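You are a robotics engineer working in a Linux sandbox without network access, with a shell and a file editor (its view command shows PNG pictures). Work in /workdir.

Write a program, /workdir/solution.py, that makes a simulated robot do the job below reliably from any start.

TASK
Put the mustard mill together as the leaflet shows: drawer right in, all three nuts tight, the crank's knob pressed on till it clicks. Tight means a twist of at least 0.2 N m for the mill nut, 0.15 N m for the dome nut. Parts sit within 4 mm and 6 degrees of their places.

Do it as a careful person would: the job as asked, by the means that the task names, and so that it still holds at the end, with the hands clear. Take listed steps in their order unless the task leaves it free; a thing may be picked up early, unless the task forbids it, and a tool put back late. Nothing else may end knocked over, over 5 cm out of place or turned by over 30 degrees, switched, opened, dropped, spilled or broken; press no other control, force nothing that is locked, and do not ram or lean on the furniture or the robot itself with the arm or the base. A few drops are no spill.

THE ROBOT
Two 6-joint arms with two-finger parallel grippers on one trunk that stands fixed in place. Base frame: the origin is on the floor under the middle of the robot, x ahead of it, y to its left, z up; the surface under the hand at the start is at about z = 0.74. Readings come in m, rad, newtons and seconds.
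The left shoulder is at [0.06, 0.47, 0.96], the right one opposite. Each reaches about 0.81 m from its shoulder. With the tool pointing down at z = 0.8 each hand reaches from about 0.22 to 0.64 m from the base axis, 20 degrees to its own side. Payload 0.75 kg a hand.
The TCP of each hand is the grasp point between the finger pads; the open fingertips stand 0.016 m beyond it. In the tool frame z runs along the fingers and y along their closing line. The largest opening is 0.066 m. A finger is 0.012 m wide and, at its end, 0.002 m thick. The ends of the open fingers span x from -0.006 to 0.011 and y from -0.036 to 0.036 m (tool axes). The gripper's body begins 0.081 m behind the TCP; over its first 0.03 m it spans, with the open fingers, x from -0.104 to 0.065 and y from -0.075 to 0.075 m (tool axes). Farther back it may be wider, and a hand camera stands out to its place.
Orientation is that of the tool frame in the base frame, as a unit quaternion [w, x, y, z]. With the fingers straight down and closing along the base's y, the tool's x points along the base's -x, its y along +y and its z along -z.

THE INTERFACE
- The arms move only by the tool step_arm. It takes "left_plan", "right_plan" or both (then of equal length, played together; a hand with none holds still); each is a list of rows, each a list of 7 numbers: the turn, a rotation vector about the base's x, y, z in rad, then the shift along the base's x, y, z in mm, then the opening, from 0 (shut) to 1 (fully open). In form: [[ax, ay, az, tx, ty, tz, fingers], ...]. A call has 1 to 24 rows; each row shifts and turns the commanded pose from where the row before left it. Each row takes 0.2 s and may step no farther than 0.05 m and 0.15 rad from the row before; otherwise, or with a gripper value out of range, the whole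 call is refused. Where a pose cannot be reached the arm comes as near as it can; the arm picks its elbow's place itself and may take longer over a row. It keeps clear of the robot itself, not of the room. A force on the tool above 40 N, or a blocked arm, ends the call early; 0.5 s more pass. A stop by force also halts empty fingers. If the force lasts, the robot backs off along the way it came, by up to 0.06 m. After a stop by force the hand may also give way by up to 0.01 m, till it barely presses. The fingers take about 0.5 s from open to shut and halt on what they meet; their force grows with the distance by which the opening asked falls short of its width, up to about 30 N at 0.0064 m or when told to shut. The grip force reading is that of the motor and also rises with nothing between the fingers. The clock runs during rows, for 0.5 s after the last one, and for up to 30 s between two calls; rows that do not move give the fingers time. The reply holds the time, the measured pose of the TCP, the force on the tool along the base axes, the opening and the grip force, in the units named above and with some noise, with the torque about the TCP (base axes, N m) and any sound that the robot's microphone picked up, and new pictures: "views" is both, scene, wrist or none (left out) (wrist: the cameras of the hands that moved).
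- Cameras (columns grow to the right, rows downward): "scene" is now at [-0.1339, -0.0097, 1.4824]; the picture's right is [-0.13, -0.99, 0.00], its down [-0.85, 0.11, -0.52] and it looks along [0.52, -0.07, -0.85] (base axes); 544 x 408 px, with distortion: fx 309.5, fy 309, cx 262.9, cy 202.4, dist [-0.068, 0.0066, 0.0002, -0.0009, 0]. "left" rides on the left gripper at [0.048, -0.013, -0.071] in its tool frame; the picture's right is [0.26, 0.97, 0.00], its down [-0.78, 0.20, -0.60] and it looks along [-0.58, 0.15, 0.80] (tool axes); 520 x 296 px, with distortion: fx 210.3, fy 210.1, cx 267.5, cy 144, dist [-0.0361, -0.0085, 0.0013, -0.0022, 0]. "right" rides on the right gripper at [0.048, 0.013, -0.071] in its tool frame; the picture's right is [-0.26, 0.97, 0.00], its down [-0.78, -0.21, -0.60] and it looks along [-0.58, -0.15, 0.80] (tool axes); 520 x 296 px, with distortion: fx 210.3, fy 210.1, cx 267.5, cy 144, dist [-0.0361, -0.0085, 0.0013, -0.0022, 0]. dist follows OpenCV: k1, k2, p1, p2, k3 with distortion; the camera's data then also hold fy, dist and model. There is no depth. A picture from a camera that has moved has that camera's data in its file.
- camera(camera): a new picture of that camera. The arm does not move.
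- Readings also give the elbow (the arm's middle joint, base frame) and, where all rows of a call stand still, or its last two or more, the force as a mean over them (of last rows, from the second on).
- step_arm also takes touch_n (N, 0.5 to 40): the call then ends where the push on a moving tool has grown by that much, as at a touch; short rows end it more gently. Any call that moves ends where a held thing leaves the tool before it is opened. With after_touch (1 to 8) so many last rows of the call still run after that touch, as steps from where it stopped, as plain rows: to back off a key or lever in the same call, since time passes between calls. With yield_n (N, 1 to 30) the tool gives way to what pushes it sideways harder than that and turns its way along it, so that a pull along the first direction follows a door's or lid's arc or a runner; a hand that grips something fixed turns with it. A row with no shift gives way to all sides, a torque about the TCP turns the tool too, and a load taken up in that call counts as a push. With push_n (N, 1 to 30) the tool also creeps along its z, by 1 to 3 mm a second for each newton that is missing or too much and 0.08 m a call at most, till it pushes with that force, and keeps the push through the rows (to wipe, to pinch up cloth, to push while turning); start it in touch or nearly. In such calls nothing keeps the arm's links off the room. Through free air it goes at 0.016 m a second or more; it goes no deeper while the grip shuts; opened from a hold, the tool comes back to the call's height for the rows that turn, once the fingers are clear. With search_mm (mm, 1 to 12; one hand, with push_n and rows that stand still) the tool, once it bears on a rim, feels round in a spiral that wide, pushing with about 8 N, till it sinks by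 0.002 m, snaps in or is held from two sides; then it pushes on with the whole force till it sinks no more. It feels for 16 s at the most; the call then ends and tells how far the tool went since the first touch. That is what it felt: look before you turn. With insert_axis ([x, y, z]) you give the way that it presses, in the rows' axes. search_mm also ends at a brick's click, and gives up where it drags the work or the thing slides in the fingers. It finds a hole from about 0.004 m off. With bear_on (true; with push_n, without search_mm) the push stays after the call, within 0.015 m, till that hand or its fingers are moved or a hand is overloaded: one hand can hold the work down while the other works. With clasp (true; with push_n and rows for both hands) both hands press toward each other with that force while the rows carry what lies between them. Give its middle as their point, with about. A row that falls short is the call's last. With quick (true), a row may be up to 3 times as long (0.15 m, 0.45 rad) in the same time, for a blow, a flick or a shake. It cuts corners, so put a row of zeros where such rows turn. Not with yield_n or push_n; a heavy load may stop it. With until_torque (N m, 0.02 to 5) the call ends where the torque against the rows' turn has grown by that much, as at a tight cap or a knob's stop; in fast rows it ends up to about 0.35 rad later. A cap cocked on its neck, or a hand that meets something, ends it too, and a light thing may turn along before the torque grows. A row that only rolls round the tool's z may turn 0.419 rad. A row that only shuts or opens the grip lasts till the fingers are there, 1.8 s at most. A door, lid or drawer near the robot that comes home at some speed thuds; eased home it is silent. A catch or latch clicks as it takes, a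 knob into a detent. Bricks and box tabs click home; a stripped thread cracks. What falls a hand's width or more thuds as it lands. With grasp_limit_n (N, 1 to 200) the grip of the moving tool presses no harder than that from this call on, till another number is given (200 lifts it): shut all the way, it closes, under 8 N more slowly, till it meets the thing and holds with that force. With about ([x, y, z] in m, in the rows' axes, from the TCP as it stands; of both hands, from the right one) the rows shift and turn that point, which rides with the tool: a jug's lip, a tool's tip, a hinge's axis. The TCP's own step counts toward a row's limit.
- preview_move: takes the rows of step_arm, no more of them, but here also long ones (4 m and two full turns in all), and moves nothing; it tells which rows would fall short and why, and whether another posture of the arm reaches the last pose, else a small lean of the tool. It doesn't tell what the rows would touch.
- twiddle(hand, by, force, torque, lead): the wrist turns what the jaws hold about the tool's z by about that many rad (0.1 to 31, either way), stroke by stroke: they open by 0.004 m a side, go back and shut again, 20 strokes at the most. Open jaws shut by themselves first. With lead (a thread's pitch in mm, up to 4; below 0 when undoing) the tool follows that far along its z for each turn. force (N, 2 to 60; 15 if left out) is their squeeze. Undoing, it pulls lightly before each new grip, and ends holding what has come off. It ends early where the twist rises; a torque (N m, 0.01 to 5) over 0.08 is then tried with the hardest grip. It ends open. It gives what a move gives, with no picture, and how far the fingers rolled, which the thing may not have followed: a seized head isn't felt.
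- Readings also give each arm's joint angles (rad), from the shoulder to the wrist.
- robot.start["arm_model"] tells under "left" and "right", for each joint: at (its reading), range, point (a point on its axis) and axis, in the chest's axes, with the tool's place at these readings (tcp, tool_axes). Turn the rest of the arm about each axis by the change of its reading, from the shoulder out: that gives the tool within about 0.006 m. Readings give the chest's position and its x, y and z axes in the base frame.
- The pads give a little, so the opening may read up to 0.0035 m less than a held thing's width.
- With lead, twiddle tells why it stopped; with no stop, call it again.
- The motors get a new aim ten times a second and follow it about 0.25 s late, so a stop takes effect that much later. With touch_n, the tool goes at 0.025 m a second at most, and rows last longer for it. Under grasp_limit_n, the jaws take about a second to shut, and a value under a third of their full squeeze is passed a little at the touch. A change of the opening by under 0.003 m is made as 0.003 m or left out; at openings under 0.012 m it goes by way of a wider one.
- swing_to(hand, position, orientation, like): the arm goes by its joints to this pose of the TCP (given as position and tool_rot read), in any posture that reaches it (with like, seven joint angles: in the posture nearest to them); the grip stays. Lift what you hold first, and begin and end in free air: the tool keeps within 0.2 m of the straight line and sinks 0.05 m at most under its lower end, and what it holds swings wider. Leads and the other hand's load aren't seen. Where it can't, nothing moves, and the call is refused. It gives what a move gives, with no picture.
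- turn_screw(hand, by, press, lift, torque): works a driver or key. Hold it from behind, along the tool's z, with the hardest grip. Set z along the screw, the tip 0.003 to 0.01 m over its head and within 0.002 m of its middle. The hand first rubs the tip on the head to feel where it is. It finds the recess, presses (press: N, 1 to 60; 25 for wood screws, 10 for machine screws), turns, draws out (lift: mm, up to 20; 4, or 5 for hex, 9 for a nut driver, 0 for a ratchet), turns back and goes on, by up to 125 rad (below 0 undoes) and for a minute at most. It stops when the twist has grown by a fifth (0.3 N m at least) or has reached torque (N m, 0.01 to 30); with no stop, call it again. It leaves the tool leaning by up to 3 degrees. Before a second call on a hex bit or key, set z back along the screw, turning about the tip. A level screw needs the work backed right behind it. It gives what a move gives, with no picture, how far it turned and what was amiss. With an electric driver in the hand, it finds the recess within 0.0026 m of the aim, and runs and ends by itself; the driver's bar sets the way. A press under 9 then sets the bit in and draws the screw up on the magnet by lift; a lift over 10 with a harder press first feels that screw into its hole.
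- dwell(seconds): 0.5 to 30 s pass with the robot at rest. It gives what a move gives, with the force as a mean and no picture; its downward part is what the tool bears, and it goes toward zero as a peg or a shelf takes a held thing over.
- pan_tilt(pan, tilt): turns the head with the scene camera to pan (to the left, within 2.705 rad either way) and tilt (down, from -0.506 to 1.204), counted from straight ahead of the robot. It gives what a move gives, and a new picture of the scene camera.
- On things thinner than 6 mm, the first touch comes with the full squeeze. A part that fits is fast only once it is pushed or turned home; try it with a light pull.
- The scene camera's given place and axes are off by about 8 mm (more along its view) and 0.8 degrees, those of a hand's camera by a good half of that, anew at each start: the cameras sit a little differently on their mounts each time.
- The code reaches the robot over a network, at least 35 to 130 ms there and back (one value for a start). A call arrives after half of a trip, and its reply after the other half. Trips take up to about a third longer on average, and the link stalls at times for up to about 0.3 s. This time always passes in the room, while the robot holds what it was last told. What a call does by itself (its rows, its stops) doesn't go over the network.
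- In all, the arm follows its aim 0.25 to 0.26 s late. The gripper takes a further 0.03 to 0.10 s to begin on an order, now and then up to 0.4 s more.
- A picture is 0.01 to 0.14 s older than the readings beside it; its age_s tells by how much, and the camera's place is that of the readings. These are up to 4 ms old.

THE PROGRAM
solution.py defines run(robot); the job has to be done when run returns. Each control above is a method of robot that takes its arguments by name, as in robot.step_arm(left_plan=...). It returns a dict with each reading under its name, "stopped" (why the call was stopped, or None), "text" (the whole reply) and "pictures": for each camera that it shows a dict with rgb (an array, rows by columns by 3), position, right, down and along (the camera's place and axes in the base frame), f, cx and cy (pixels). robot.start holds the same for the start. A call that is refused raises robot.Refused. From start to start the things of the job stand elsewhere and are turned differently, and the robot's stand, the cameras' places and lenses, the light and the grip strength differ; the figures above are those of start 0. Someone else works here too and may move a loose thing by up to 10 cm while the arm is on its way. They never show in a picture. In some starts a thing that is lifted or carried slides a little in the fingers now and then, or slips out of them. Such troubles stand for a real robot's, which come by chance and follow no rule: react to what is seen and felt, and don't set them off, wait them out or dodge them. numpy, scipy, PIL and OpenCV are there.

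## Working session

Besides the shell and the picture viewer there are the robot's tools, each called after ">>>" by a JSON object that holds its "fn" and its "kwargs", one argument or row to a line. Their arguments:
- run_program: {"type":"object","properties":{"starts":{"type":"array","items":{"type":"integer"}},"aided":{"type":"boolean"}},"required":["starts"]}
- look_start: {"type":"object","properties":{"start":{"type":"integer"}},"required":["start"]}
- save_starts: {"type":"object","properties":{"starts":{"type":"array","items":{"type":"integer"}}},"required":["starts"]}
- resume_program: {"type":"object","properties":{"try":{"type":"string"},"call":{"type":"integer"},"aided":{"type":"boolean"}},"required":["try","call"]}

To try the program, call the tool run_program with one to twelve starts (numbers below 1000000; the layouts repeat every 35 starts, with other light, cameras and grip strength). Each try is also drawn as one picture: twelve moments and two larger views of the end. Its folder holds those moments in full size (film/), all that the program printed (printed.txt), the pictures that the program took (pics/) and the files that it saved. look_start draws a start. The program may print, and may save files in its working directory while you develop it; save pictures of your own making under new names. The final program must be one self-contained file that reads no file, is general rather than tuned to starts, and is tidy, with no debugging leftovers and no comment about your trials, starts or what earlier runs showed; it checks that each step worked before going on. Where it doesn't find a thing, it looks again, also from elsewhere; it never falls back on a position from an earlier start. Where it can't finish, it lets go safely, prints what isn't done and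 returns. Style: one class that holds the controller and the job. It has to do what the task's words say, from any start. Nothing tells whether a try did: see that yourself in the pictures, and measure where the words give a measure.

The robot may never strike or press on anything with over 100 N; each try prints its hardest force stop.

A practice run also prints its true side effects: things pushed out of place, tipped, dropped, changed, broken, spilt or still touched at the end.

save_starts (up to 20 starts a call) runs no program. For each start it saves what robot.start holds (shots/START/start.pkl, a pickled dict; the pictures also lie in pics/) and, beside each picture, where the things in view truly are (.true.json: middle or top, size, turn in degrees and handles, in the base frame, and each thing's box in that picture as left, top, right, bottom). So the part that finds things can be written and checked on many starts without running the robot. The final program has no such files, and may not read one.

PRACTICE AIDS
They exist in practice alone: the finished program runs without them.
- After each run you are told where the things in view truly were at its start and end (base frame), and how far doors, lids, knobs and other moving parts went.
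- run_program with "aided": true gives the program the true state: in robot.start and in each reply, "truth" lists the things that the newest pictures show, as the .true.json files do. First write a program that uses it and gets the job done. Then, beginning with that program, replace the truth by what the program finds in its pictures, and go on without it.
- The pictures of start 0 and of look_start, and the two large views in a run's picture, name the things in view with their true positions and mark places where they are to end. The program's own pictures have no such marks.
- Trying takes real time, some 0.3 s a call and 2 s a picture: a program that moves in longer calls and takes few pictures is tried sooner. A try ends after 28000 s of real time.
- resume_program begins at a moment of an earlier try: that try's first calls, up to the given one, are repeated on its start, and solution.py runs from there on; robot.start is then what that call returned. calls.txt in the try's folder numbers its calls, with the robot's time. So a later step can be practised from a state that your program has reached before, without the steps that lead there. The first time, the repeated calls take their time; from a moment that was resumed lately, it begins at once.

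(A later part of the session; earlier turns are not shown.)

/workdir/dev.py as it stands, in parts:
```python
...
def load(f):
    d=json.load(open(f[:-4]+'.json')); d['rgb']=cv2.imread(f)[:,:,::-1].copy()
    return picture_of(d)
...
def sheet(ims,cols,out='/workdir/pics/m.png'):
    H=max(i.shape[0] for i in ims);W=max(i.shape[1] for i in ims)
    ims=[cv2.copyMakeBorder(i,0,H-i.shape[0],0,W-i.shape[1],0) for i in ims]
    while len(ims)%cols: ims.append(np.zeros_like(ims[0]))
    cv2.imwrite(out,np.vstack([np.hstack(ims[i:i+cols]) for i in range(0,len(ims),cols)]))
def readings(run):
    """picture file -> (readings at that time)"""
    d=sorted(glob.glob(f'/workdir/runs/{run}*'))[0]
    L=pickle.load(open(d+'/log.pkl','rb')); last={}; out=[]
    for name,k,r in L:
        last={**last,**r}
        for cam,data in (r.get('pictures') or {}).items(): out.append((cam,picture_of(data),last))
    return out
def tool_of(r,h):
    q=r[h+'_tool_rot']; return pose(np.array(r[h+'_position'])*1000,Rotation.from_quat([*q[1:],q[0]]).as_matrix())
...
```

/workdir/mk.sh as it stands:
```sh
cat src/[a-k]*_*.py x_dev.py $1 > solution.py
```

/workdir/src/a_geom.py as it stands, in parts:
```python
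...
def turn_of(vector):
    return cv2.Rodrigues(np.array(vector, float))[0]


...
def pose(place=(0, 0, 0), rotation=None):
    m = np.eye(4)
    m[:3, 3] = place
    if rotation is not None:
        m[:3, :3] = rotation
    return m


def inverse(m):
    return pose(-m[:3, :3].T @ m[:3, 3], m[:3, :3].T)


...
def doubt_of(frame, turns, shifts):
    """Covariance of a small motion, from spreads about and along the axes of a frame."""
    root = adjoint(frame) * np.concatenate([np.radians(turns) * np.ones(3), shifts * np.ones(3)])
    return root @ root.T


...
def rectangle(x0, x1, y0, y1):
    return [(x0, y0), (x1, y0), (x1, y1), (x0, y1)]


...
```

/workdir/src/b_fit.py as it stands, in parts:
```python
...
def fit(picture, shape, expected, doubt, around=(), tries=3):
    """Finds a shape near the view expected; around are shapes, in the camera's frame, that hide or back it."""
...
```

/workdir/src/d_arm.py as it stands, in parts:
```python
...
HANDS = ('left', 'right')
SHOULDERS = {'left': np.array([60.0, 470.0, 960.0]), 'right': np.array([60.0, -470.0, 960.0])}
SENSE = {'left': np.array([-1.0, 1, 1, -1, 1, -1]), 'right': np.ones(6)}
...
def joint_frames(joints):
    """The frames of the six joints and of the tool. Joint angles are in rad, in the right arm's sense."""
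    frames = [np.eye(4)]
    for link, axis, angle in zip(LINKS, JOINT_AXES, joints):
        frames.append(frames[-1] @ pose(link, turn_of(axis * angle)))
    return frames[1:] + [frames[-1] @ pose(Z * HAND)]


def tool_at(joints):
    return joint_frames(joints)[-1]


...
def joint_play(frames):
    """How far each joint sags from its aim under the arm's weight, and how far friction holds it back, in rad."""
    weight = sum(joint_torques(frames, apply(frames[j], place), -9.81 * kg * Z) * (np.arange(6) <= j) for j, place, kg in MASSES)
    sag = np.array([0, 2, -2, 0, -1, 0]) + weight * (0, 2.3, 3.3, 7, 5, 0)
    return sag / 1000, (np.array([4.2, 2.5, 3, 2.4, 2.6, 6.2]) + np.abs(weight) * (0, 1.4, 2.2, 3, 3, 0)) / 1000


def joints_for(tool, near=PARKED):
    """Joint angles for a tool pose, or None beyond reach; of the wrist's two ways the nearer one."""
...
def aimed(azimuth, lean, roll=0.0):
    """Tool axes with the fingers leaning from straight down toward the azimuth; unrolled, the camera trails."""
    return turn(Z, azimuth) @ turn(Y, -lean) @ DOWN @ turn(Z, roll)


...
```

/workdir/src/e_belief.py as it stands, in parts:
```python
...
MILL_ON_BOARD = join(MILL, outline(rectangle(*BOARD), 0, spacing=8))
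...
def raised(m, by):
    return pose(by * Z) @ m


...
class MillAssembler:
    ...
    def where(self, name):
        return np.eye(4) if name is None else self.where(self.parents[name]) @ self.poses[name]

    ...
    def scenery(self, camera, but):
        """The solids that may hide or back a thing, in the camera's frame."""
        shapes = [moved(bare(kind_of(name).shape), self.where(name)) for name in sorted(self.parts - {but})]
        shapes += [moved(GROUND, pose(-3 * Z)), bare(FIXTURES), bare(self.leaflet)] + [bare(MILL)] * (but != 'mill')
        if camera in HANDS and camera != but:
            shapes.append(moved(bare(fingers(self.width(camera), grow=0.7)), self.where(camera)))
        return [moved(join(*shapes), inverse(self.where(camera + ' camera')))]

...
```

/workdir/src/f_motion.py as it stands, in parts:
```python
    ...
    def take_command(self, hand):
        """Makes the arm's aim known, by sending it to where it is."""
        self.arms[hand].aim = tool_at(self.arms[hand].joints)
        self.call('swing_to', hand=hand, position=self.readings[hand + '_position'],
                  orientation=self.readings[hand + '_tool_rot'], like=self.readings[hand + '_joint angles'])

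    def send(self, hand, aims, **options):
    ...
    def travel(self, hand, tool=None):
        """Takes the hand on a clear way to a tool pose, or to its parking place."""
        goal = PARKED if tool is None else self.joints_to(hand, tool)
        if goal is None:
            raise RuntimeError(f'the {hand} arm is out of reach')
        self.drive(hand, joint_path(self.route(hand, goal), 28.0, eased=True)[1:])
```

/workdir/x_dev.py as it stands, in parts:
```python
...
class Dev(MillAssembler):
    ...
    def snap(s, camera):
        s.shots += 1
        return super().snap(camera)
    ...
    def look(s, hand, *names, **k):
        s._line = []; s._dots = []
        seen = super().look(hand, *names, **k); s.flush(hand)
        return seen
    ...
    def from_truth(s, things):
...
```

View /workdir/pics/m.png

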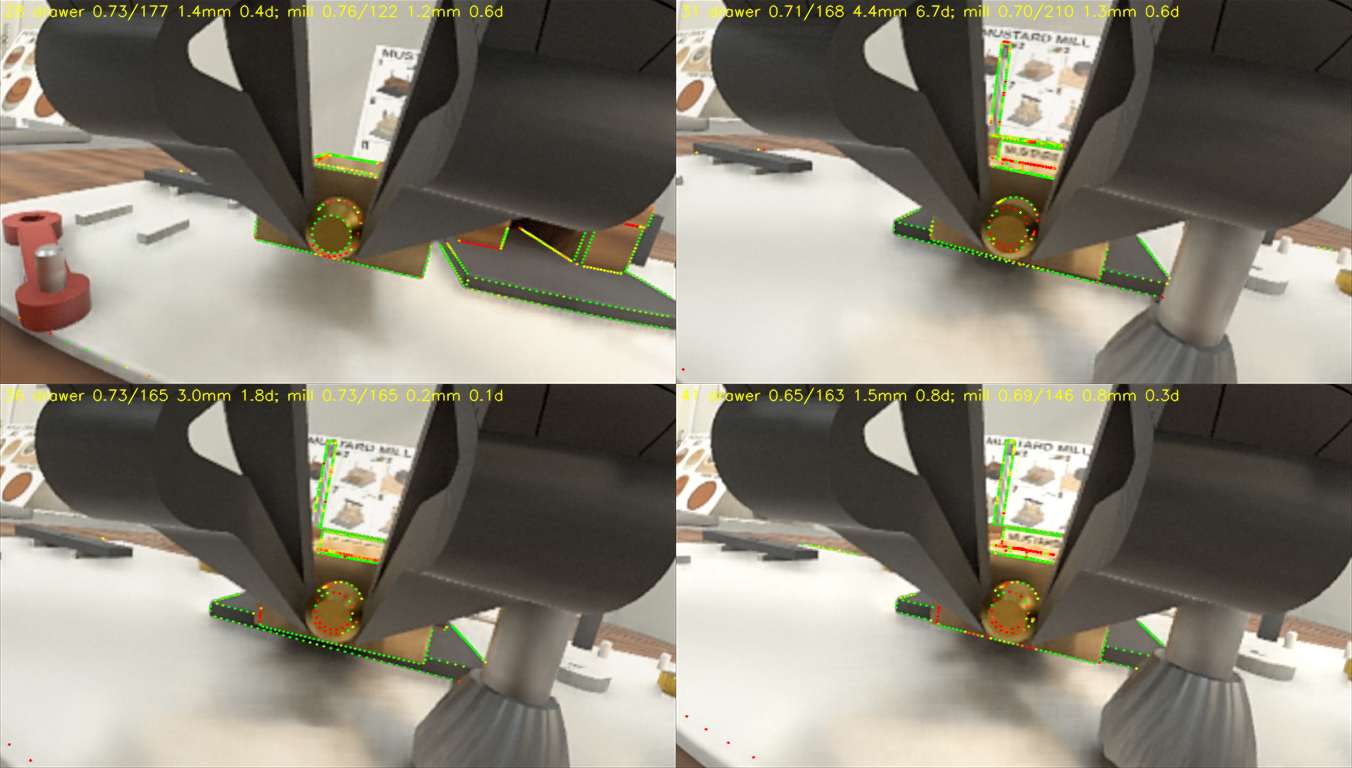

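```bash
cd /workdir && cat > t1.py <<'E'
exec(open('dev.py').read())
for run in ('011_start4','011_start7'):
    L=pickle.load(open(f'runs/{run}/log.pkl','rb'))
    for h in HANDS:
        S=pose(-SHOULDERS[h]); seq=[]
        for n,k,r in L:
            if n!='step_arm' or h+'_plan' not in k: continue
            seq.append((k[h+'_plan'],r))
        # rebuild aims
        D=[];pend=[]
        for rows,r in seq:
            pend+=rows
            if 'aim_'+h not in r: continue
            a=S@r['aim_'+h]; q=np.delete(r[h+'_joint angles'],2)*SENSE[h]; qs=[]; near=q
            for row in pend[::-1]:
                near=joints_for(a,near); qs.append(near); a=pose(a[:3,3]-row[3:6],turn_of(-np.array(row[:3]))@a[:3,:3])
            pend=[]
            D.append((qs[::-1],joints_for(S@tool_of(r,h),q),q))
        res=[];cur=D[0][1]
        for qs,qm,qr in D[1:]:
            c=cur.copy(); sd=np.zeros(6)
            for qc in qs:
                sag,band=joint_play(joint_frames(qc)); n=np.clip(c,qc+sag-band,qc+sag+band); sd=np.where(abs(n-c)>1e-4,np.sign(n-c),sd); c=n
            res.append(np.concatenate([(qm-c)*1000,sd,(qs[-1]-qs[-2])*1000 if len(qs)>1 else np.zeros(6),[len(qs)],qm])); cur=qm
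        res=np.array(res); print(run,h,'mean',res[:,:6].mean(0),'std',res[:,:6].std(0),'corr with side',(res[:,:6]*res[:,6:12]).mean(0))
        if run[-1]=='4' and h=='right':
            for r in res[6:40]: print(r[:6].round(0),r[6:12].astype(int),r[12:18].round(0),int(r[18]),r[[21,23]])
E
python3 t1.py
```

```text
011_start4 left mean [ 1.42 -0.55  0.82  0.53 -0.29  2.48] std [1.95 2.94 5.42 3.38 3.84 4.29] corr with side [ 0.   -0.27  0.18  0.19 -0.65  1.01]
011_start4 right mean [ 0.24 -0.48  0.24 -0.29 -0.12 -0.42] std [2.   2.83 4.94 3.49 4.61 3.53] corr with side [-0.02  0.19  0.51 -0.   -0.06 -0.38]
[-1. -4.  0.  2. -3. -2.] [-1  1 -1  1 -1 -1] [0. 0. 0. 0. 0. 0.] 10 [1.63 0.84]
[-1. -2.  4.  0. -0. -7.] [-1  1 -1 -1  1  1] [0. 0. 0. 0. 0. 0.] 3 [1.24 1.13]
[ 1. -2.  1. -5. -2.  3.] [ 1 -1  1 -1 -1  1] [0. 0. 0. 0. 0. 0.] 5 [1.89 0.63]
[-1. -0.  4.  3. -5. -8.] [-1  1 -1 -1  1  1] [0. 0. 0. 0. 0. 0.] 3 [1.61 0.93]
[ 7.  1.  3. 13. -9.  5.] [ 1 -1  1  1 -1  1] [0. 0. 0. 0. 0. 0.] 4 [2.08 0.3 ]
[-0. -0.  1. -3. -2. -2.] [-1  1 -1 -1  1  1] [0. 0. 0. 0. 0. 0.] 9 [0.87 1.45]
[ 9. -6. 11. -1. -4. -4.] [ 1 -1  1 -1 -1  1] [0. 0. 0. 0. 0. 0.] 2 [0.95 1.32]
[ 3. -3.  6.  1.  3. -3.] [ 1 -1  1 -1  1  1] [0. 0. 0. 0. 0. 0.] 3 [0.99 1.4 ]
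[  4.  -7.  17.   2. -16.  -1.] [ 1  0 -1 -1  1  1] [0. 0. 0. 0. 0. 0.] 2 [0.97 1.44]
[ 3. -4.  3.  3.  2.  1.] [ 1  1 -1 -1  1  1] [0. 0. 0. 0. 0. 0.] 4 [0.67 1.56]
[ 3.  0.  0. -8. -2.  8.] [ 1 -1  1 -1 -1  1] [0. 0. 0. 0. 0. 0.] 6 [1.85 0.56]
[-3.  1. -3. -1. -0.  1.] [ 1  1 -1  1  1  1] [0. 0. 0. 0. 0. 0.] 3 [1.5  0.95]
[ -4.  -5.  -1.   9.   5. -11.] [ 1 -1  1 -1 -1  1] [0. 0. 0. 0. 0. 0.] 3 [1.9 0.5]
[-2. -2.  6. -3. -9.  3.] [ 1  1 -1  1  1  1] [0. 0. 0. 0. 0. 0.] 4 [1.19 1.23]
[ 2.  1. -2. -2.  2. -2.] [ 1  1 -1 -1  1  1] [0. 0. 0. 0. 0. 0.] 7 [0.65 1.5 ]
[-1.  0. -1.  1. -0.  4.] [-1 -1  1 -1 -1  1] [0. 0. 0. 0. 0. 0.] 3 [1.31 0.99]
[-1. -1. -5.  0.  4.  1.] [ 0 -1 -1  1  1 -1] [  0. -19. -59.  20.  67. -43.] 3 [1.15 1.19]
[-1.  2.  1. -0.  3.  4.] [-1  1  1  1  1 -1] [ -29.    7.    6.   40.   18. -151.] 23 [1.28 1.6 ]
[ 0.  1.  4.  1. -2. -1.] [ 0  1  1  1 -1 -1] [0. 0. 0. 0. 0. 0.] 4 [1.33 1.44]
[-0.  3. -5.  0.  2.  2.] [ 0 -1  0  0  1  1] [ -0. -35.  -7.  -2.  39.  18.] 2 [1.32 1.52]
[ 0.  2. -2.  2.  2. -3.] [ 1 -1  1 -1 -1  1] [ 23. -29.  39. -35. -45. 146.] 15 [1.9  0.85]
[ 1.  1.  1.  1. -3. -0.] [ 0  1  1 -1 -1  1] [0. 0. 0. 0. 0. 0.] 3 [1.93 0.73]
[ 1.  1. -5. -1. 11.  2.] [-1  1 -1  1  1  1] [0. 0. 0. 0. 0. 0.] 18 [1.82 0.8 ]
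[ 1.  1. -3. -5.  1.  2.] [-1  1 -1  1  1  1] [0. 0. 0. 0. 0. 0.] 6 [1.66 0.99]
[ 0. -2. -1. -4. -2.  0.] [-1 -1 -1 -1  1  1] [  0. -32. -21.  -5.  53.  10.] 2 [1.62 1.09]
[-1.  0. -4. -6.  5.  8.] [ 1 -1  1  1 -1 -1] [   3.   -8.   13.   12.  -18. -139.] 26 [1.94 0.64]
[-2. -1. -0. -3.  9.  1.] [ 1  1  1  1 -1 -1] [0. 0. 0. 0. 0. 0.] 3 [1.98 0.53]
[-1. -1. -2. -4. -0.  5.] [ 1  1 -1 -1  1  1] [0. 0. 0. 0. 0. 0.] 7 [1.9  0.62]
[-1. -4.  4. -5. -5.  3.] [ 1 -1 -1  1  1 -1] [  0. -34. -25.  16.  59. -20.] 2 [1.86 0.73]
[ -1. -13.  23.  -5. -13.  -7.] [-1  1 -1  1  1  1] [ -18.   61. -115.   46.  105.   67.] 12 [0.49 1.98]
[ 0. -5. 14. -7. -7. -6.] [ 0  0  1 -1 -1 -1] [0. 0. 0. 0. 0. 0.] 3 [0.65 1.84]
[ 1.  0. -1. -5.  5.  3.] [ 1 -1  1 -1 -1  1] [0. 0. 0. 0. 0. 0.] 16 [1.56 0.87]
[ 0. -4.  0.  1.  1.  1.] [ 0 -1 -1  0  1  1] [  0. -23. -56.  -1.  79.   2.] 3 [1.41 1.1 ]
[-1. -1. -2.  0.  2.  3.] [-1  1 -1 -1  1 -1] [ -14.   18.  -22.   -3.   11. -148.] 36 [0.63 1.48]
011_start7 left mean [-0.06  0.28 -1.19  1.66 -0.28 -0.65] std [2.35 2.94 5.24 5.38 3.56 6.24] corr with side [-0.14  0.01  2.53 -0.6   0.48 -1.39]
011_start7 right mean [ 0.07  0.78 -0.35 -0.06 -0.98 -0.94] std [2.39 3.73 6.86 2.74 4.68 3.85] corr with side [-0.47  1.09  2.16  0.16 -0.2  -0.28]
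```

```bash
cd /workdir && cat > e4.py <<'E'
def run(robot):
    s = Dev(robot); s.loud = 0; h = 'right'; a = s.arms[h]; log = []
    s.from_truth(robot.start['truth']); s.take_command(h)
    s.travel(h, pose((-60, -80, 200), aimed(35, 35)))
    q0 = joints_for(a.aim, a.joints); print(q0)
    def go(q, n=1, tag=''):
        s.send(h, [tool_at(q)] * n); log.append((tag, q.copy(), a.joints.copy(), np.delete(s.readings[h + '_joint angles'], 2)))
        print(tag, (q - q0) * 1000, '->', (a.joints - q0) * 1000)
    for i in range(3): go(q0, tag='still')
    for j in (1, 2, 4, 0, 3):
        for d in (10, 20, 24, 28, 29, 30, 40, 30, 20, 10, 0, -4, -8, -9, -10, -30, 0):
            go(q0 + np.eye(6)[j] * d / 1000, tag=f'j{j+1}')
    pickle.dump(log, open('log.pkl', 'wb'))
E
sh mk.sh e4.py
```

```text
(no output)
```

>>> {"fn": "run_program", "kwargs": {
  "starts": [4],
  "aided": true
}}

```text
start 4: the program ran to its end; ended at 72 s after 90 calls; force stops 0; side effects: none; picture: runs/013_start4/film.png
truly, at the start (base frame, m): mill drawer middle [0.414, 0.133, 0.766], turned -90.0 degrees; grinding ring middle [0.376, -0.18, 0.761], turned -64.0 degrees; grinding cone middle [0.371, -0.066, 0.809], turned -7.0 degrees; brass hopper middle [0.599, 0.148, 0.773], turned -94.0 degrees; black pillar middle [0.616, -0.249, 0.777], turned -176.0 degrees; black pillar middle [0.6, -0.172, 0.777], turned -165.0 degrees; mill bridge middle [0.51, 0.273, 0.76], turned -90.0 degrees; red crank middle [0.36, 0.263, 0.761], turned -117.0 degrees; mill nut middle [0.51, -0.252, 0.755], turned -90.0 degrees; mill nut middle [0.542, -0.369, 0.755], turned -83.0 degrees; dome nut middle [0.459, -0.244, 0.757], turned -10.0 degrees; crank knob middle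 [0.373, -0.282, 0.761], turned -84.0 degrees; mill work board middle [0.49, -0.017, 0.752], turned -90.0 degrees; mill body middle [0.532, -0.017, 0.821], turned -90.0 degrees
truly, at the end (base frame, m): mill drawer middle [0.414, 0.133, 0.766], turned -90.0 degrees; grinding ring middle [0.376, -0.18, 0.761], turned -64.0 degrees; grinding cone middle [0.371, -0.066, 0.809], turned -7.0 degrees; brass hopper middle [0.599, 0.148, 0.773], turned -94.0 degrees; black pillar middle [0.616, -0.249, 0.777], turned -176.0 degrees; black pillar middle [0.6, -0.172, 0.777], turned -165.0 degrees; mill bridge middle [0.51, 0.273, 0.76], turned -90.0 degrees; red crank middle [0.36, 0.263, 0.761], turned -117.0 degrees; mill nut middle [0.51, -0.252, 0.755], turned -90.0 degrees; mill nut middle [0.542, -0.369, 0.755], turned -83.0 degrees; dome nut middle [0.459, -0.244, 0.757], turned -10.0 degrees; crank knob middle [0.373, -0.282, 0.761], turned -84.0 degrees; mill body middle [0.532, -0.017, 0.821], turned -90.0 degrees; mill work board middle [0.49, -0.017, 0.752], turned -90.0 degrees; mustard mill leaflet middle [0.802, -0.038, 0.873], turned -88.0 degrees
.] -> [-0.2 14.7  7.7  2.5  2.3 -3.2]
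j5 [ 0.  0.  0.  0. -9.  0.] -> [-0.2 14.6  7.6  2.5  2.6 -3.3]
j5 [  0.   0.   0.   0. -10.   0.] -> [-0.2 15.   6.8  2.6  2.9 -3.3]
j5 [  0.   0.   0.   0. -30.   0.] -> [  0.1  14.4   6.6   0.8 -16.7  -2.7]
j5 [0. 0. 0. 0. 0. 0.] -> [ 0.6 14.8  6.6  4.8  7.4 -3.6]
j1 [10.  0.  0.  0.  0.  0.] -> [ 2.8 15.   6.4  2.  13.  -3.9]
j1 [20.  0.  0.  0.  0.  0.] -> [13.1 14.1  8.1  4.  10.1 -1.3]
j1 [24.  0.  0.  0.  0.  0.] -> [16.8 15.4  5.2  3.3 13.9  0.6]
j1 [28.  0.  0.  0.  0.  0.] -> [18.9 15.1  5.2  5.2 13.6 -0.5]
j1 [29.  0.  0.  0.  0.  0.] -> [20.4 14.6  7.9  3.4  6.8  2. ]
j1 [30.  0.  0.  0.  0.  0.] -> [23.1 14.2  7.8  3.1  7.   0.2]
j1 [40.  0.  0.  0.  0.  0.] -> [31.8 15.5  4.8  7.   7.2 -6.8]
j1 [30.  0.  0.  0.  0.  0.] -> [33.7 14.6  7.9 -3.1  0.9 -3.5]
j1 [20.  0.  0.  0.  0.  0.] -> [25.4 14.4  7.7 -3.3  2.2 -0.5]
j1 [10.  0.  0.  0.  0.  0.] -> [13.8 14.7  7.2  1.3  2.4 -1.1]
j1 [0. 0. 0. 0. 0. 0.] -> [ 2.7 15.5  5.9 -3.4  3.   1.3]
j1 [-4.  0.  0.  0.  0.  0.] -> [-1.3 14.4  8.2  3.   0.5 -6.6]
j1 [-8.  0.  0.  0.  0.  0.] -> [-3.5 15.   7.8 -1.3 -0.9 -2. ]
j1 [-9.  0.  0.  0.  0.  0.] -> [-4.5 15.4  6.8 -0.6  7.1 -5.2]
j1 [-10.   0.   0.   0.   0.   0.] -> [-4.5 15.4  6.7 -2.1  5.4 -4.1]
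j1 [-30.   0.   0.   0.   0.   0.] -> [-27.4  15.6   7.8  -0.8   1.   -3.8]
j1 [0. 0. 0. 0. 0. 0.] -> [-4.7 14.7  9.2 -1.3  7.5 -0.3]
j4 [ 0.  0.  0. 10.  0.  0.] -> [-4.9 15.3  7.7 18.9  6.  -6.4]
j4 [ 0.  0.  0. 20.  0.  0.] -> [-4.5 14.6  9.1 17.4  0.9 -2.9]
j4 [ 0.  0.  0. 24.  0.  0.] -> [-4.2 14.5  8.4 21.   8.9 -0.6]
j4 [ 0.  0.  0. 28.  0.  0.] -> [-4.  14.6  7.9 20.9  9.4 -0.4]
j4 [ 0.  0.  0. 29.  0.  0.] -> [-3.9 14.8  7.6 20.8  9.5 -0.2]
j4 [ 0.  0.  0. 30.  0.  0.] -> [-3.7 15.   7.2 20.6  9.7  0. ]
j4 [ 0.  0.  0. 40.  0.  0.] -> [-3.4 15.4  7.3 40.9  6.3 -0.8]
j4 [ 0.  0.  0. 30.  0.  0.] -> [-3.4 15.7  8.2 25.9  1.5 -3.1]
j4 [ 0.  0.  0. 20.  0.  0.] -> [-4.  14.6  8.8 19.4  1.9  0.3]
j4 [ 0.  0.  0. 10.  0.  0.] -> [-3.7 15.2  7.5 17.2  3.6 -0.1]
j4 [0. 0. 0. 0. 0. 0.] -> [-3.2 15.9  7.1  7.3  7.1  2.4]
j4 [ 0.  0.  0. -4.  0.  0.] -> [ -3.4  15.4   8.8 -10.6   3.6   2.4]
j4 [ 0.  0.  0. -8.  0.  0.] -> [-4.  15.8  8.2 -7.1  2.2 -1. ]
j4 [ 0.  0.  0. -9.  0.  0.] -> [-3.9 15.7  8.8 -7.3  1.8 -0.7]
j4 [  0.   0.   0. -10.   0.   0.] -> [-3.9 15.7  8.8 -7.3  1.8 -0.7]
j4 [  0.   0.   0. -30.   0.   0.] -> [ -3.6  15.3   8.7 -22.9   1.8  -3.9]
j4 [0. 0. 0. 0. 0. 0.] -> [-3.3 16.4  7.7 -1.6  7.4 -0.8]
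```

```bash
cd /workdir && cat > t1.py <<'E'
import pickle,numpy as np,cv2
L=pickle.load(open('runs/013_start4/log.pkl','rb')); q0=L[0][1]
np.set_printoptions(precision=1, suppress=True, linewidth=200)
for t,c,m,r in L[:56]: print(t,int(round(((c-q0)*1000).sum())),(m-q0)*1000)
E
python3 t1.py
```

```text
still 0 [ 5.5  8.1  7.   4.4  2.1 -3.6]
still 0 [ 5.1  6.3  9.9  4.6  0.9 -4. ]
still 0 [ 5.1  6.1 11.   4.5  0.1 -3.9]
j2 10 [ 4.8 19.5  6.8 -3.9  7.5  0.3]
j2 20 [ 4.5 25.7  9.3  0.9  1.4 -2.3]
j2 24 [ 4.2 30.5  9.4  2.9 -1.8 -5.6]
j2 28 [ 3.3 34.3  9.2  6.1 -1.5 -7.8]
j2 29 [ 3.9 34.5  9.5  1.6 -1.1 -2.2]
j2 30 [ 2.8 36.8  9.4  2.7 -1.2 -1.3]
j2 40 [ 2.2 48.9 10.3 -4.8  0.   2.5]
j2 30 [ 3.2 50.   9.4  0.2  2.4  0.2]
j2 20 [ 2.6 50.1  9.2  2.3  4.1 -1.9]
j2 10 [ 2.4 47.3  9.4  8.6  4.9 -6.2]
j2 0 [ 2.4 35.2  9.9  8.7  5.  -7.9]
j2 -4 [ 2.2 29.8  9.9  2.7 -1.2 -2.8]
j2 -8 [ 2.7 27.1  8.4 -1.   3.7  1.6]
j2 -9 [ 2.1 26.  10.4  0.8  0.2  0.1]
j2 -10 [ 1.6 25.8  8.9  3.1  8.4 -1.8]
j2 -30 [ 1.5  6.9  7.5  8.8  8.9 -8.2]
j2 0 [  0.8   7.5   9.8   7.2   2.  -10. ]
j3 10 [ 1.5 10.3  9.5  0.8  3.5 -2.6]
j3 20 [ 1.9 11.9 12.2  4.2  9.8 -3.2]
j3 24 [ 1.1 11.3 22.   7.5  4.  -7.5]
j3 28 [ 1.2 11.7 30.4  6.1  0.1 -5.3]
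j3 29 [ 1.5 12.3 32.6  5.4 -2.7 -4.3]
j3 30 [ 1.  11.8 40.1  6.  -5.2 -6.8]
j3 40 [ 1.3 12.4 40.8  2.8  3.5 -4.3]
j3 30 [ 0.8 12.7 42.6  0.5  5.  -7.3]
j3 20 [ 0.8 12.7 37.3 -7.4  8.1  3.9]
j3 10 [ 0.7 13.3 25.3  0.9  7.5  1.5]
j3 0 [ 1.  12.7 13.5  1.3 10.7  2.3]
j3 -4 [ 1.2 13.3 13.3 -0.4  3.7  3.3]
j3 -8 [ 0.9 13.  11.8  1.6  2.3  1.2]
j3 -9 [ 0.8 13.6 10.5  1.8  3.1  0.8]
j3 -10 [ 0.6 13.9  5.3  1.2  6.1  0.7]
j3 -30 [ -0.1  12.6 -11.9   5.2   4.5  -1. ]
j3 0 [ 1.2 12.5  6.  -6.6  2.2  5.7]
j5 10 [ 1.4 13.1  6.8  0.4 10.3  2.4]
j5 20 [ 0.8 13.3  6.8  1.1 24.1  1.8]
j5 24 [ 0.5 13.7  5.9  3.  26.3  0.2]
j5 28 [ 0.8 13.8  6.1  1.3 28.6  1.5]
j5 29 [ 0.7 13.3  7.3  1.3 27.9  1.3]
j5 30 [ 0.7 13.6  6.7  1.4 33.   1.7]
j5 40 [ 0.4 14.1  7.8  2.5 35.8 -1.4]
j5 30 [ 1.4 13.8  9.2 -2.1 40.5  4.8]
j5 20 [-0.1 13.4  9.3  0.8 31.6 -2.6]
j5 10 [-0.9 14.   8.5  0.1 24.6 -3.8]
j5 0 [ 1.  14.4  7.8  0.6 12.4  1.8]
j5 -4 [ 0.7 14.3  8.8 -0.9 -0.   2. ]
j5 -8 [-0.2 14.7  7.7  2.5  2.3 -3.2]
j5 -9 [-0.2 14.6  7.6  2.5  2.6 -3.3]
j5 -10 [-0.2 15.   6.8  2.6  2.9 -3.3]
j5 -30 [  0.1  14.4   6.6   0.8 -16.7  -2.7]
j5 0 [ 0.6 14.8  6.6  4.8  7.4 -3.6]
j1 10 [ 2.8 15.   6.4  2.  13.  -3.9]
j1 20 [13.1 14.1  8.1  4.  10.1 -1.3]
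```

```bash
cd /workdir && cat > e4.py <<'E'
def run(robot):
    s = Dev(robot); s.loud = 0; h = 'right'; a = s.arms[h]; log = []
    s.from_truth(robot.start['truth']); s.take_command(h); s.take_command('left'); s.travel('left')
    s.travel(h, pose((-90, -70, 130), aimed(35, 30))); s.look(h); s.look(h)
    q0 = joints_for(a.aim, a.joints); rng = np.random.default_rng(0)
    def go(q, n=1, tag=''):
        s.send(h, [tool_at(q)] * n); p = s.snap(h)
        ex = inverse(s.where(h + ' camera')); f = fit(p, MILL_ON_BOARD, ex, doubt_of(inverse(s.poses[h + ' camera']), .6, 2), s.scenery(h, 'mill'))
        true = inverse(s.where(h + ' shoulder')) @ inverse(f.view) @ inverse(s.poses[h + ' camera']) @ inverse(s.poses[h])
        log.append((tag, q.copy(), a.joints.copy(), np.delete(s.readings[h + '_joint angles'], 2), joints_for(true, q) - a.offsets, f.match, p.given))
    for i in range(3): go(q0, tag='still')
    for j in (0, 1, 4):
        for d in (10, 20, 24, 28, 30, 40, 30, 20, 10, 0, -4, -8, -10, -30, 0):
            go(q0 + np.eye(6)[j] * d / 1000, tag=f'j{j+1}')
    pickle.dump(log, open('log.pkl', 'wb'))
E
sh mk.sh e4.py
```

```text
(no output)
```

>>> {"fn": "run_program", "kwargs": {
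  "starts": [4],
  "aided": true
}}

```text
start 4: the program ran to its end; ended at 54 s after 102 calls; force stops 0; side effects: none; picture: runs/014_start4/film.png
truly, at the start (base frame, m): mill drawer middle [0.414, 0.133, 0.766], turned -90.0 degrees; grinding ring middle [0.376, -0.18, 0.761], turned -64.0 degrees; grinding cone middle [0.371, -0.066, 0.809], turned -7.0 degrees; brass hopper middle [0.599, 0.148, 0.773], turned -94.0 degrees; black pillar middle [0.616, -0.249, 0.777], turned -176.0 degrees; black pillar middle [0.6, -0.172, 0.777], turned -165.0 degrees; mill bridge middle [0.51, 0.273, 0.76], turned -90.0 degrees; red crank middle [0.36, 0.263, 0.761], turned -117.0 degrees; mill nut middle [0.51, -0.252, 0.755], turned -90.0 degrees; mill nut middle [0.542, -0.369, 0.755], turned -83.0 degrees; dome nut middle [0.459, -0.244, 0.757], turned -10.0 degrees; crank knob middle [0.373, -0.282, 0.761], turned -84.0 degrees; mill work board middle [0.49, -0.017, 0.752], turned -90.0 degrees; mill body middle [0.532, -0.017, 0.821], turned -90.0 degrees
truly, at the end (base frame, m): mill drawer middle [0.414, 0.133, 0.766], turned -90.0 degrees; grinding ring middle [0.376, -0.18, 0.761], turned -64.0 degrees; grinding cone middle [0.371, -0.066, 0.809], turned -7.0 degrees; brass hopper middle [0.599, 0.148, 0.773], turned -94.0 degrees; black pillar middle [0.616, -0.249, 0.777], turned -176.0 degrees; black pillar middle [0.6, -0.172, 0.777], turned -165.0 degrees; mill bridge middle [0.51, 0.273, 0.76], turned -90.0 degrees; red crank middle [0.36, 0.263, 0.761], turned -117.0 degrees; mill nut middle [0.51, -0.252, 0.755], turned -90.0 degrees; mill nut middle [0.542, -0.369, 0.755], turned -83.0 degrees; dome nut middle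 [0.459, -0.244, 0.757], turned -10.0 degrees; crank knob middle [0.373, -0.282, 0.761], turned -84.0 degrees; mill body middle [0.532, -0.017, 0.821], turned -90.0 degrees; mill work board middle [0.49, -0.017, 0.752], turned -90.0 degrees; mustard mill leaflet middle [0.802, -0.038, 0.873], turned -88.0 degrees
```

```bash
cd /workdir && cat > t1.py <<'E'
import pickle,numpy as np,cv2
L=pickle.load(open('runs/014_start4/log.pkl','rb')); q0=L[0][1]
np.set_printoptions(precision=0, suppress=True, linewidth=200,formatter={'float':lambda x:f'{x:4.0f}'})
for t,c,m,r,v,ma,g in L: print(t,f'{((c-q0)*1000).sum():4.0f}',(m-q0)*1000,(r-q0)*1000,(v-q0)*1000)
np.set_printoptions(formatter=None,precision=2)
print(np.std([v-m for t,c,m,r,v,ma,g in L],0)*1000,np.std([v-r for t,c,m,r,v,ma,g in L],0)*1000)
E
python3 t1.py
```

```text
still    0 [   4    9    1    3   10   -0] [   5    9    1    3   11   -1] [   3    9    2    7    8   -6]
still    0 [   5    9    2    2    9    0] [   5    9    1    3   11   -1] [   3    9    2    9    8   -9]
still    0 [   4    9    2    2    8    0] [   5    9    1    3   11   -1] [   3    9    3    7    7   -6]
j1   10 [   4    9    4    3    4   -0] [   5    9    3    3    7   -3] [   2    9    3   10    6  -11]
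j1   20 [  15    9    5   -2    3    2] [  15    9    3    0    5   -1] [  13    9    5    6    4   -8]
j1   24 [  18   10    5   -2    2   -1] [  19    9    4   -2    5    1] [  16    9    6    5    3   -6]
j1   28 [  23   10    6   -6    5    4] [  24    9    6   -7    4    2] [  22    9    8   -4    2   -1]
j1   30 [  24   10    7   -7    4    5] [  24    9    6   -9    4    4] [  23   10    8   -3    1   -1]
j1   40 [  35   10    8   -1   -4    5] [  35   11    8   -2   -3    4] [  35   10   11   -4  -10    8]
j1   30 [  35   11    7    6    4   -5] [  35   11    8    7    4   -6] [  34   11    8    9    1   -7]
j1   20 [  26   10    8    3    4   -3] [  28   11    8    1    5   -3] [  27   11    9    1    2   -2]
j1   10 [  14   11    8    6    3   -1] [  14   11    8    7    4   -3] [  13   10   10    9   -0   -4]
j1    0 [   4   12    7   11    5   -7] [   5   11    8   10    5   -8] [   2   10    8   18    5  -16]
j1   -4 [   4   11    8   -4   -0    3] [   5   11    8   -2    2   -1] [   1   11    6    9    5  -12]
j1   -8 [  -2   12    8   -2   -1    3] [  -2   11    8    0   -0   -1] [  -4   11    9    5   -2   -5]
j1  -10 [  -3   11    9   -7   -2    7] [  -2   11    8   -6   -0    4] [  -6   10    9    3   -2   -5]
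j1  -30 [ -23   11    9  -11   -1    9] [ -25   11    8   -9   -0    6] [ -28   10   12    2   -7   -6]
j1    0 [  -6   12    8    1   -1    3] [  -6   11    8    1    2    1] [ -10   10   11    9   -3   -6]
j2   10 [  -4   18    7    1   -1    0] [  -4   18    8    1   -1    1] [  -6   16    9    8   -1   -7]
j2   20 [  -5   29    8    3    1   -2] [  -4   29    8    0    2    1] [  -6   28   10    3   -0   -2]
j2   24 [  -4   31    9   -1   -3    2] [  -4   30    8    0   -1    1] [  -8   32    8   11   -5  -12]
j2   28 [  -4   37   10   -4    3    5] [  -4   37    8   -6    5    2] [  -8   37   14    1   -5   -6]
j2   30 [  -5   37   10    8   -5   -9] [  -4   37    8    7   -0   -6] [  -8   37   12   18   -9  -21]
j2   40 [  -4   49    8   -3    2   -1] [  -4   48    8   -2    2   -3] [  -5   48   10    0   -0   -2]
j2   30 [  -4   48    8    2    5   -0] [  -4   48    8    1    5   -3] [  -6   48   11    9    1   -7]
j2   20 [  -4   48   10    2   -1   -2] [  -4   48    8    1    2   -3] [  -6   48   12    5   -4   -5]
j2   10 [  -3   45    7    5    6   -5] [  -4   44    8    7    5   -6] [  -5   44   12   11    2   -9]
j2    0 [  -3   35    9    6    6   -6] [  -4   34    8    7    7   -8] [  -7   34   11   17    2  -19]
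j2   -4 [  -3   30    8    6    7   -7] [  -4   29    8    7    9   -8] [  -6   28   11   15    4  -15]
j2   -8 [  -3   26    9    3    6   -5] [  -4   25    8    5    9   -8] [  -5   25   10   12    6  -14]
j2  -10 [  -4   25    8    4    8   -7] [  -4   25    8    3    9   -8] [  -6   23   13   12    1  -17]
j2  -30 [  -3    1   10   -6   -0    2] [  -2    2    8   -6    4   -1] [  -4    1    9    0    2   -3]
j2    0 [  -4    7   10   -4    0    1] [  -2    8    8   -4    4    1] [  -6    5   11    7    2  -10]
j5   10 [  -3    8    8   -2    7    3] [  -2    8    8   -2    9    1] [  -4    7   10    2    7   -2]
j5   20 [  -3    8   10   -8   16    5] [  -2    8    8   -7   19    4] [  -6    6   11    7   16  -11]
j5   24 [  -3    9    8   -9   25    8] [  -2    8    8   -7   25    6] [  -7    6   11    7   22  -10]
j5   28 [  -3    9    9   -9   24    8] [  -2    8    8   -7   25    6] [  -6    7   12    3   20   -5]
j5   30 [  -3    7   12   -7   24    7] [  -2    9   10   -7   28    6] [  -4    7   13   -2   22    1]
j5   40 [  -3    9   10   -3   36    4] [  -2    9   10   -4   37    4] [  -5    8   12    4   29   -2]
j5   30 [  -2    9    9    1   34   -2] [  -2    9   10    3   35   -5] [  -5    7   14   12   29  -15]
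j5   20 [  -3   10    9    4   28   -5] [  -2    9   10    1   28   -3] [  -6    7   16   14   20  -17]
j5   10 [  -3   11    8    2   24   -1] [  -2    9   10    0   23   -1] [  -4    8   14    4   15   -3]
j5    0 [  -2    9   11   -6    2    1] [  -2    9   10   -4    7   -3] [  -5    8   11    7    5  -14]
j5   -4 [  -2   10    9   -0    3    1] [  -2    9   10    1    5   -3] [  -5    9   10   11    3  -12]
j5   -8 [  -2   10   10   -5   -3    6] [  -2    9   10   -2   -1    2] [  -5    9   11    9   -3   -9]
j5  -10 [  -1   11    8   -4   -3    6] [  -2   11   10   -2   -3    2] [  -3    8   12    3   -6   -2]
j5  -30 [  -2   10   11    6  -25   -2] [  -2   11   10    5  -22   -3] [  -4    9   11   15  -25  -12]
j5    0 [  -2   11    8   -2    4    1] [  -2   11   10   -4    5    1] [  -3    9   10    4    3   -5]
[1.09 0.92 1.86 4.13 3.04 4.88] [1.05 0.98 1.57 3.51 2.57 4.52]
```

```bash
cd /workdir && cat > e4.py <<'E'
def run(robot):
    s = Dev(robot); s.loud = 0; h = 'right'; a = s.arms[h]
    s.from_truth(robot.start['truth']); s.take_command(h); s.take_command('left'); s.travel('left')
    for tag, steps, opt in (('A', [2], {}), ('B', [.2] * 10, {}), ('C', [1.85, .05, .05, .05], {}), ('D', [2, 0, 0, 0], {}), ('E', [2], dict(touch_n=35)), ('F', [.5] * 4, {}), ('G', [2/24] * 24, {}), ('H', [2], dict(quick=True))):
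        s.travel(h, pose((-90, -70, 190), aimed(35, 30))); s.send(h, [raised(a.aim, -10)]); D = []; P = []
        for i in range(14):
            s.send(h, [raised(a.aim, -d) for d in np.cumsum(steps)], **opt)
            D.append((a.joints - joints_for(a.aim, a.joints)) * 1000); P.append(tool_at(a.joints)[:3, 3] - a.aim[:3, 3])
        print(tag, np.mean(D[2:], 0), np.std(D[2:], 0), 'pos', np.std(P[2:], 0) * 10, np.array(D)[:, 3].round(0))
E
sh mk.sh e4.py
```

```text
(no output)
```

>>> {"fn": "run_program", "kwargs": {
  "starts": [4],
  "aided": true
}}

```text
start 4: the program ran to its end; ended at 226 s after 131 calls; force stops 0; side effects: none; picture: runs/015_start4/film.png
truly, at the start (base frame, m): mill drawer middle [0.414, 0.133, 0.766], turned -90.0 degrees; grinding ring middle [0.376, -0.18, 0.761], turned -64.0 degrees; grinding cone middle [0.371, -0.066, 0.809], turned -7.0 degrees; brass hopper middle [0.599, 0.148, 0.773], turned -94.0 degrees; black pillar middle [0.616, -0.249, 0.777], turned -176.0 degrees; black pillar middle [0.6, -0.172, 0.777], turned -165.0 degrees; mill bridge middle [0.51, 0.273, 0.76], turned -90.0 degrees; red crank middle [0.36, 0.263, 0.761], turned -117.0 degrees; mill nut middle [0.51, -0.252, 0.755], turned -90.0 degrees; mill nut middle [0.542, -0.369, 0.755], turned -83.0 degrees; dome nut middle [0.459, -0.244, 0.757], turned -10.0 degrees; crank knob middle [0.373, -0.282, 0.761], turned -84.0 degrees; mill work board middle [0.49, -0.017, 0.752], turned -90.0 degrees; mill body middle [0.532, -0.017, 0.821], turned -90.0 degrees
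truly, at the end (base frame, m): mill drawer middle [0.414, 0.133, 0.766], turned -90.0 degrees; grinding ring middle [0.376, -0.18, 0.761], turned -64.0 degrees; grinding cone middle [0.371, -0.066, 0.809], turned -7.0 degrees; brass hopper middle [0.599, 0.148, 0.773], turned -94.0 degrees; black pillar middle [0.616, -0.249, 0.777], turned -176.0 degrees; black pillar middle [0.6, -0.172, 0.777], turned -165.0 degrees; mill bridge middle [0.51, 0.273, 0.76], turned -90.0 degrees; red crank middle [0.36, 0.263, 0.761], turned -117.0 degrees; mill nut middle [0.51, -0.252, 0.755], turned -90.0 degrees; mill nut middle [0.542, -0.369, 0.755], turned -83.0 degrees; dome nut middle [0.459, -0.244, 0.757], turned -10.0 degrees; crank knob middle [0.373, -0.282, 0.761], turned -84.0 degrees; mill body middle [0.532, -0.017, 0.821], turned -90.0 degrees; mill work board middle [0.49, -0.017, 0.752], turned -90.0 degrees; mustard mill leaflet middle [0.802, -0.038, 0.873], turned -88.0 degrees
A [ 4.7  8.   3.2  2.   2.8 -2.7] [0.7 1.5 2.3 1.2 1.4 1.8] pos [4.3 4.2 4.5] [ 0. -0. -0.  0.  3.  3.  4.  3.  1.  2.  2.  4.  1.  2.]
B [ 3.  11.5 -0.6  0.  11.1 -4. ] [0.9 3.5 1.4 1.2 1.9 1.6] pos [ 4.   3.1 20.8] [ 1.  1. -1. -2. -0.  0.  2.  2.  2.  0. -1. -1.  1. -1.]
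C [-2.2  8.8  6.3 -1.  -0.3 -1.5] [0.6 2.1 1.6 2.4 1.  2.4] pos [ 2.9  3.2 14.8] [-0. -1. -1.  2.  2. -3.  1. -1.  1. -5. -2. -5. -2. -1.]
D [ 4.3 10.7  3.4  0.6  3.5 -4.1] [1.  4.  3.2 1.3 2.6 1.9] pos [ 3.7  5.4 21.7] [-2. -2. -2. -2.  1.  2.  1.  1.  2.  2. -1.  1.  1.  1.]
E [-4.7  7.7  8.9  0.7 -3.6 -4.4] [0.5 4.  2.5 1.9 1.7 2.2] pos [ 4.9  3.8 17.7] [ 2.  4. -1. -0.  2.  3.  3.  3.  1. -1. -1. -1. -2.  3.]
F [-4.3 10.6  3.9  0.7  4.5 -2.9] [0.6 1.5 2.7 1.7 2.  2.2] pos [ 3.   3.7 14.4] [ 7.  6.  1.  3. -1. -1. -1. -1.  3.  2. -0.  4. -1. -0.]
G [  1.5  13.1  15.4  -4.8 -13.4   0.9] [0.8 1.7 2.4 1.5 3.8 1.7] pos [ 2.   4.9 11. ] [ 2. -2. -5. -4. -3. -2. -6. -5. -5. -5. -7. -7. -5. -4.]
H [ -4.6  18.2  13.9  -2.1 -14.6  -2.6] [0.6 2.2 4.  1.5 4.  2. ] pos [ 3.6  4.6 15.3] [-5. -3. -0. -4. -4. -5. -1. -2.  1. -2. -2. -2. -2. -2.]
```

```bash
cd /workdir && cat > e4.py <<'E'
def run(robot):
    s = Dev(robot); s.loud = 0; h = 'right'; a = s.arms[h]
    s.from_truth(robot.start['truth']); s.take_command(h); s.take_command('left'); s.travel('left')
    s.travel(h, pose((-90, -70, 190), aimed(35, 30))); out = {}
    for tag, m in (('y', (0, 0, 0, 0, 1.5, 0)), ('x', (0, 0, 0, -1.5, 0, 0)), ('rz', (0, 0, .002, 0, 0, 0)), ('rx', (.002, 0, 0, 0, 0, 0)), ('ry', (0, .002, 0, 0, 0, 0)), ('y0', (1e-6, 1e-6, 0, 0, -1.5, 0))):
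        D = []; m = np.array(m, float)
        for i in range(30):
            s.send(h, [pose(a.aim[:3, 3] + m[3:], turn_of(m[:3]) @ a.aim[:3, :3])])
            D.append((joints_for(a.aim, a.joints), np.delete(s.readings[h + '_joint angles'], 2), a.joints))
        out[tag] = np.array(D)
    pickle.dump(out, open('log.pkl', 'wb'))
E
sh mk.sh e4.py; cat > plot.py <<'E'
import numpy as np,cv2
def plot(series,W=300,H=170,title='',cols=((0,0,220),(0,150,0),(220,0,0),(0,0,0),(200,0,200),(0,160,200))):
    im=np.full((H,W,3),255,np.uint8); lo=min(np.min(s) for s in series); hi=max(np.max(s) for s in series)+1e-9
    for s,c in zip(series,cols):
        P=np.stack([np.linspace(4,W-4,len(s)),H-6-(np.array(s)-lo)/(hi-lo)*(H-24)],1)
        cv2.polylines(im,[(P*16).astype(np.int32)],False,c,1,cv2.LINE_AA,4)
    cv2.putText(im,f'{title} {lo:.2f}..{hi:.2f}',(3,12),0,.42,(0,0,0),1,cv2.LINE_AA); cv2.rectangle(im,(0,0),(W-1,H-1),(200,200,200))
    return im
E
```

```text
(no output)
```

>>> {"fn": "run_program", "kwargs": {
  "starts": [4],
  "aided": true
}}

```text
start 4: the program ran to its end; ended at 147 s after 184 calls; force stops 0; side effects: none; picture: runs/016_start4/film.png
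truly, at the start (base frame, m): mill drawer middle [0.414, 0.133, 0.766], turned -90.0 degrees; grinding ring middle [0.376, -0.18, 0.761], turned -64.0 degrees; grinding cone middle [0.371, -0.066, 0.809], turned -7.0 degrees; brass hopper middle [0.599, 0.148, 0.773], turned -94.0 degrees; black pillar middle [0.616, -0.249, 0.777], turned -176.0 degrees; black pillar middle [0.6, -0.172, 0.777], turned -165.0 degrees; mill bridge middle [0.51, 0.273, 0.76], turned -90.0 degrees; red crank middle [0.36, 0.263, 0.761], turned -117.0 degrees; mill nut middle [0.51, -0.252, 0.755], turned -90.0 degrees; mill nut middle [0.542, -0.369, 0.755], turned -83.0 degrees; dome nut middle [0.459, -0.244, 0.757], turned -10.0 degrees; crank knob middle [0.373, -0.282, 0.761], turned -84.0 degrees; mill work board middle [0.49, -0.017, 0.752], turned -90.0 degrees; mill body middle [0.532, -0.017, 0.821], turned -90.0 degrees
truly, at the end (base frame, m): mill drawer middle [0.414, 0.133, 0.766], turned -90.0 degrees; grinding ring middle [0.376, -0.18, 0.761], turned -64.0 degrees; grinding cone middle [0.371, -0.066, 0.809], turned -7.0 degrees; brass hopper middle [0.599, 0.148, 0.773], turned -94.0 degrees; black pillar middle [0.616, -0.249, 0.777], turned -176.0 degrees; black pillar middle [0.6, -0.172, 0.777], turned -165.0 degrees; mill bridge middle [0.51, 0.273, 0.76], turned -90.0 degrees; red crank middle [0.36, 0.263, 0.761], turned -117.0 degrees; mill nut middle [0.51, -0.252, 0.755], turned -90.0 degrees; mill nut middle [0.542, -0.369, 0.755], turned -83.0 degrees; dome nut middle [0.459, -0.244, 0.757], turned -10.0 degrees; crank knob middle [0.373, -0.282, 0.761], turned -84.0 degrees; mill work board middle [0.49, -0.017, 0.752], turned -90.0 degrees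; mill body middle [0.532, -0.017, 0.821], turned -90.0 degrees; mustard mill leaflet middle [0.802, -0.038, 0.873], turned -88.0 degrees
```

```bash
cd /workdir && cat > t1.py <<'E'
exec(open('dev.py').read()); from plot import plot
L=pickle.load(open('runs/016_start4/log.pkl','rb')); ims=[]
for t,D in L.items():
    for j in range(6): ims.append(plot([(D[:,k,j]-D[0,0,j])*1000 for k in (0,1)],210,130,f'{t} q{j+1}'))
sheet(ims,6)
E
python3 t1.py
```

```text
(no output)
```

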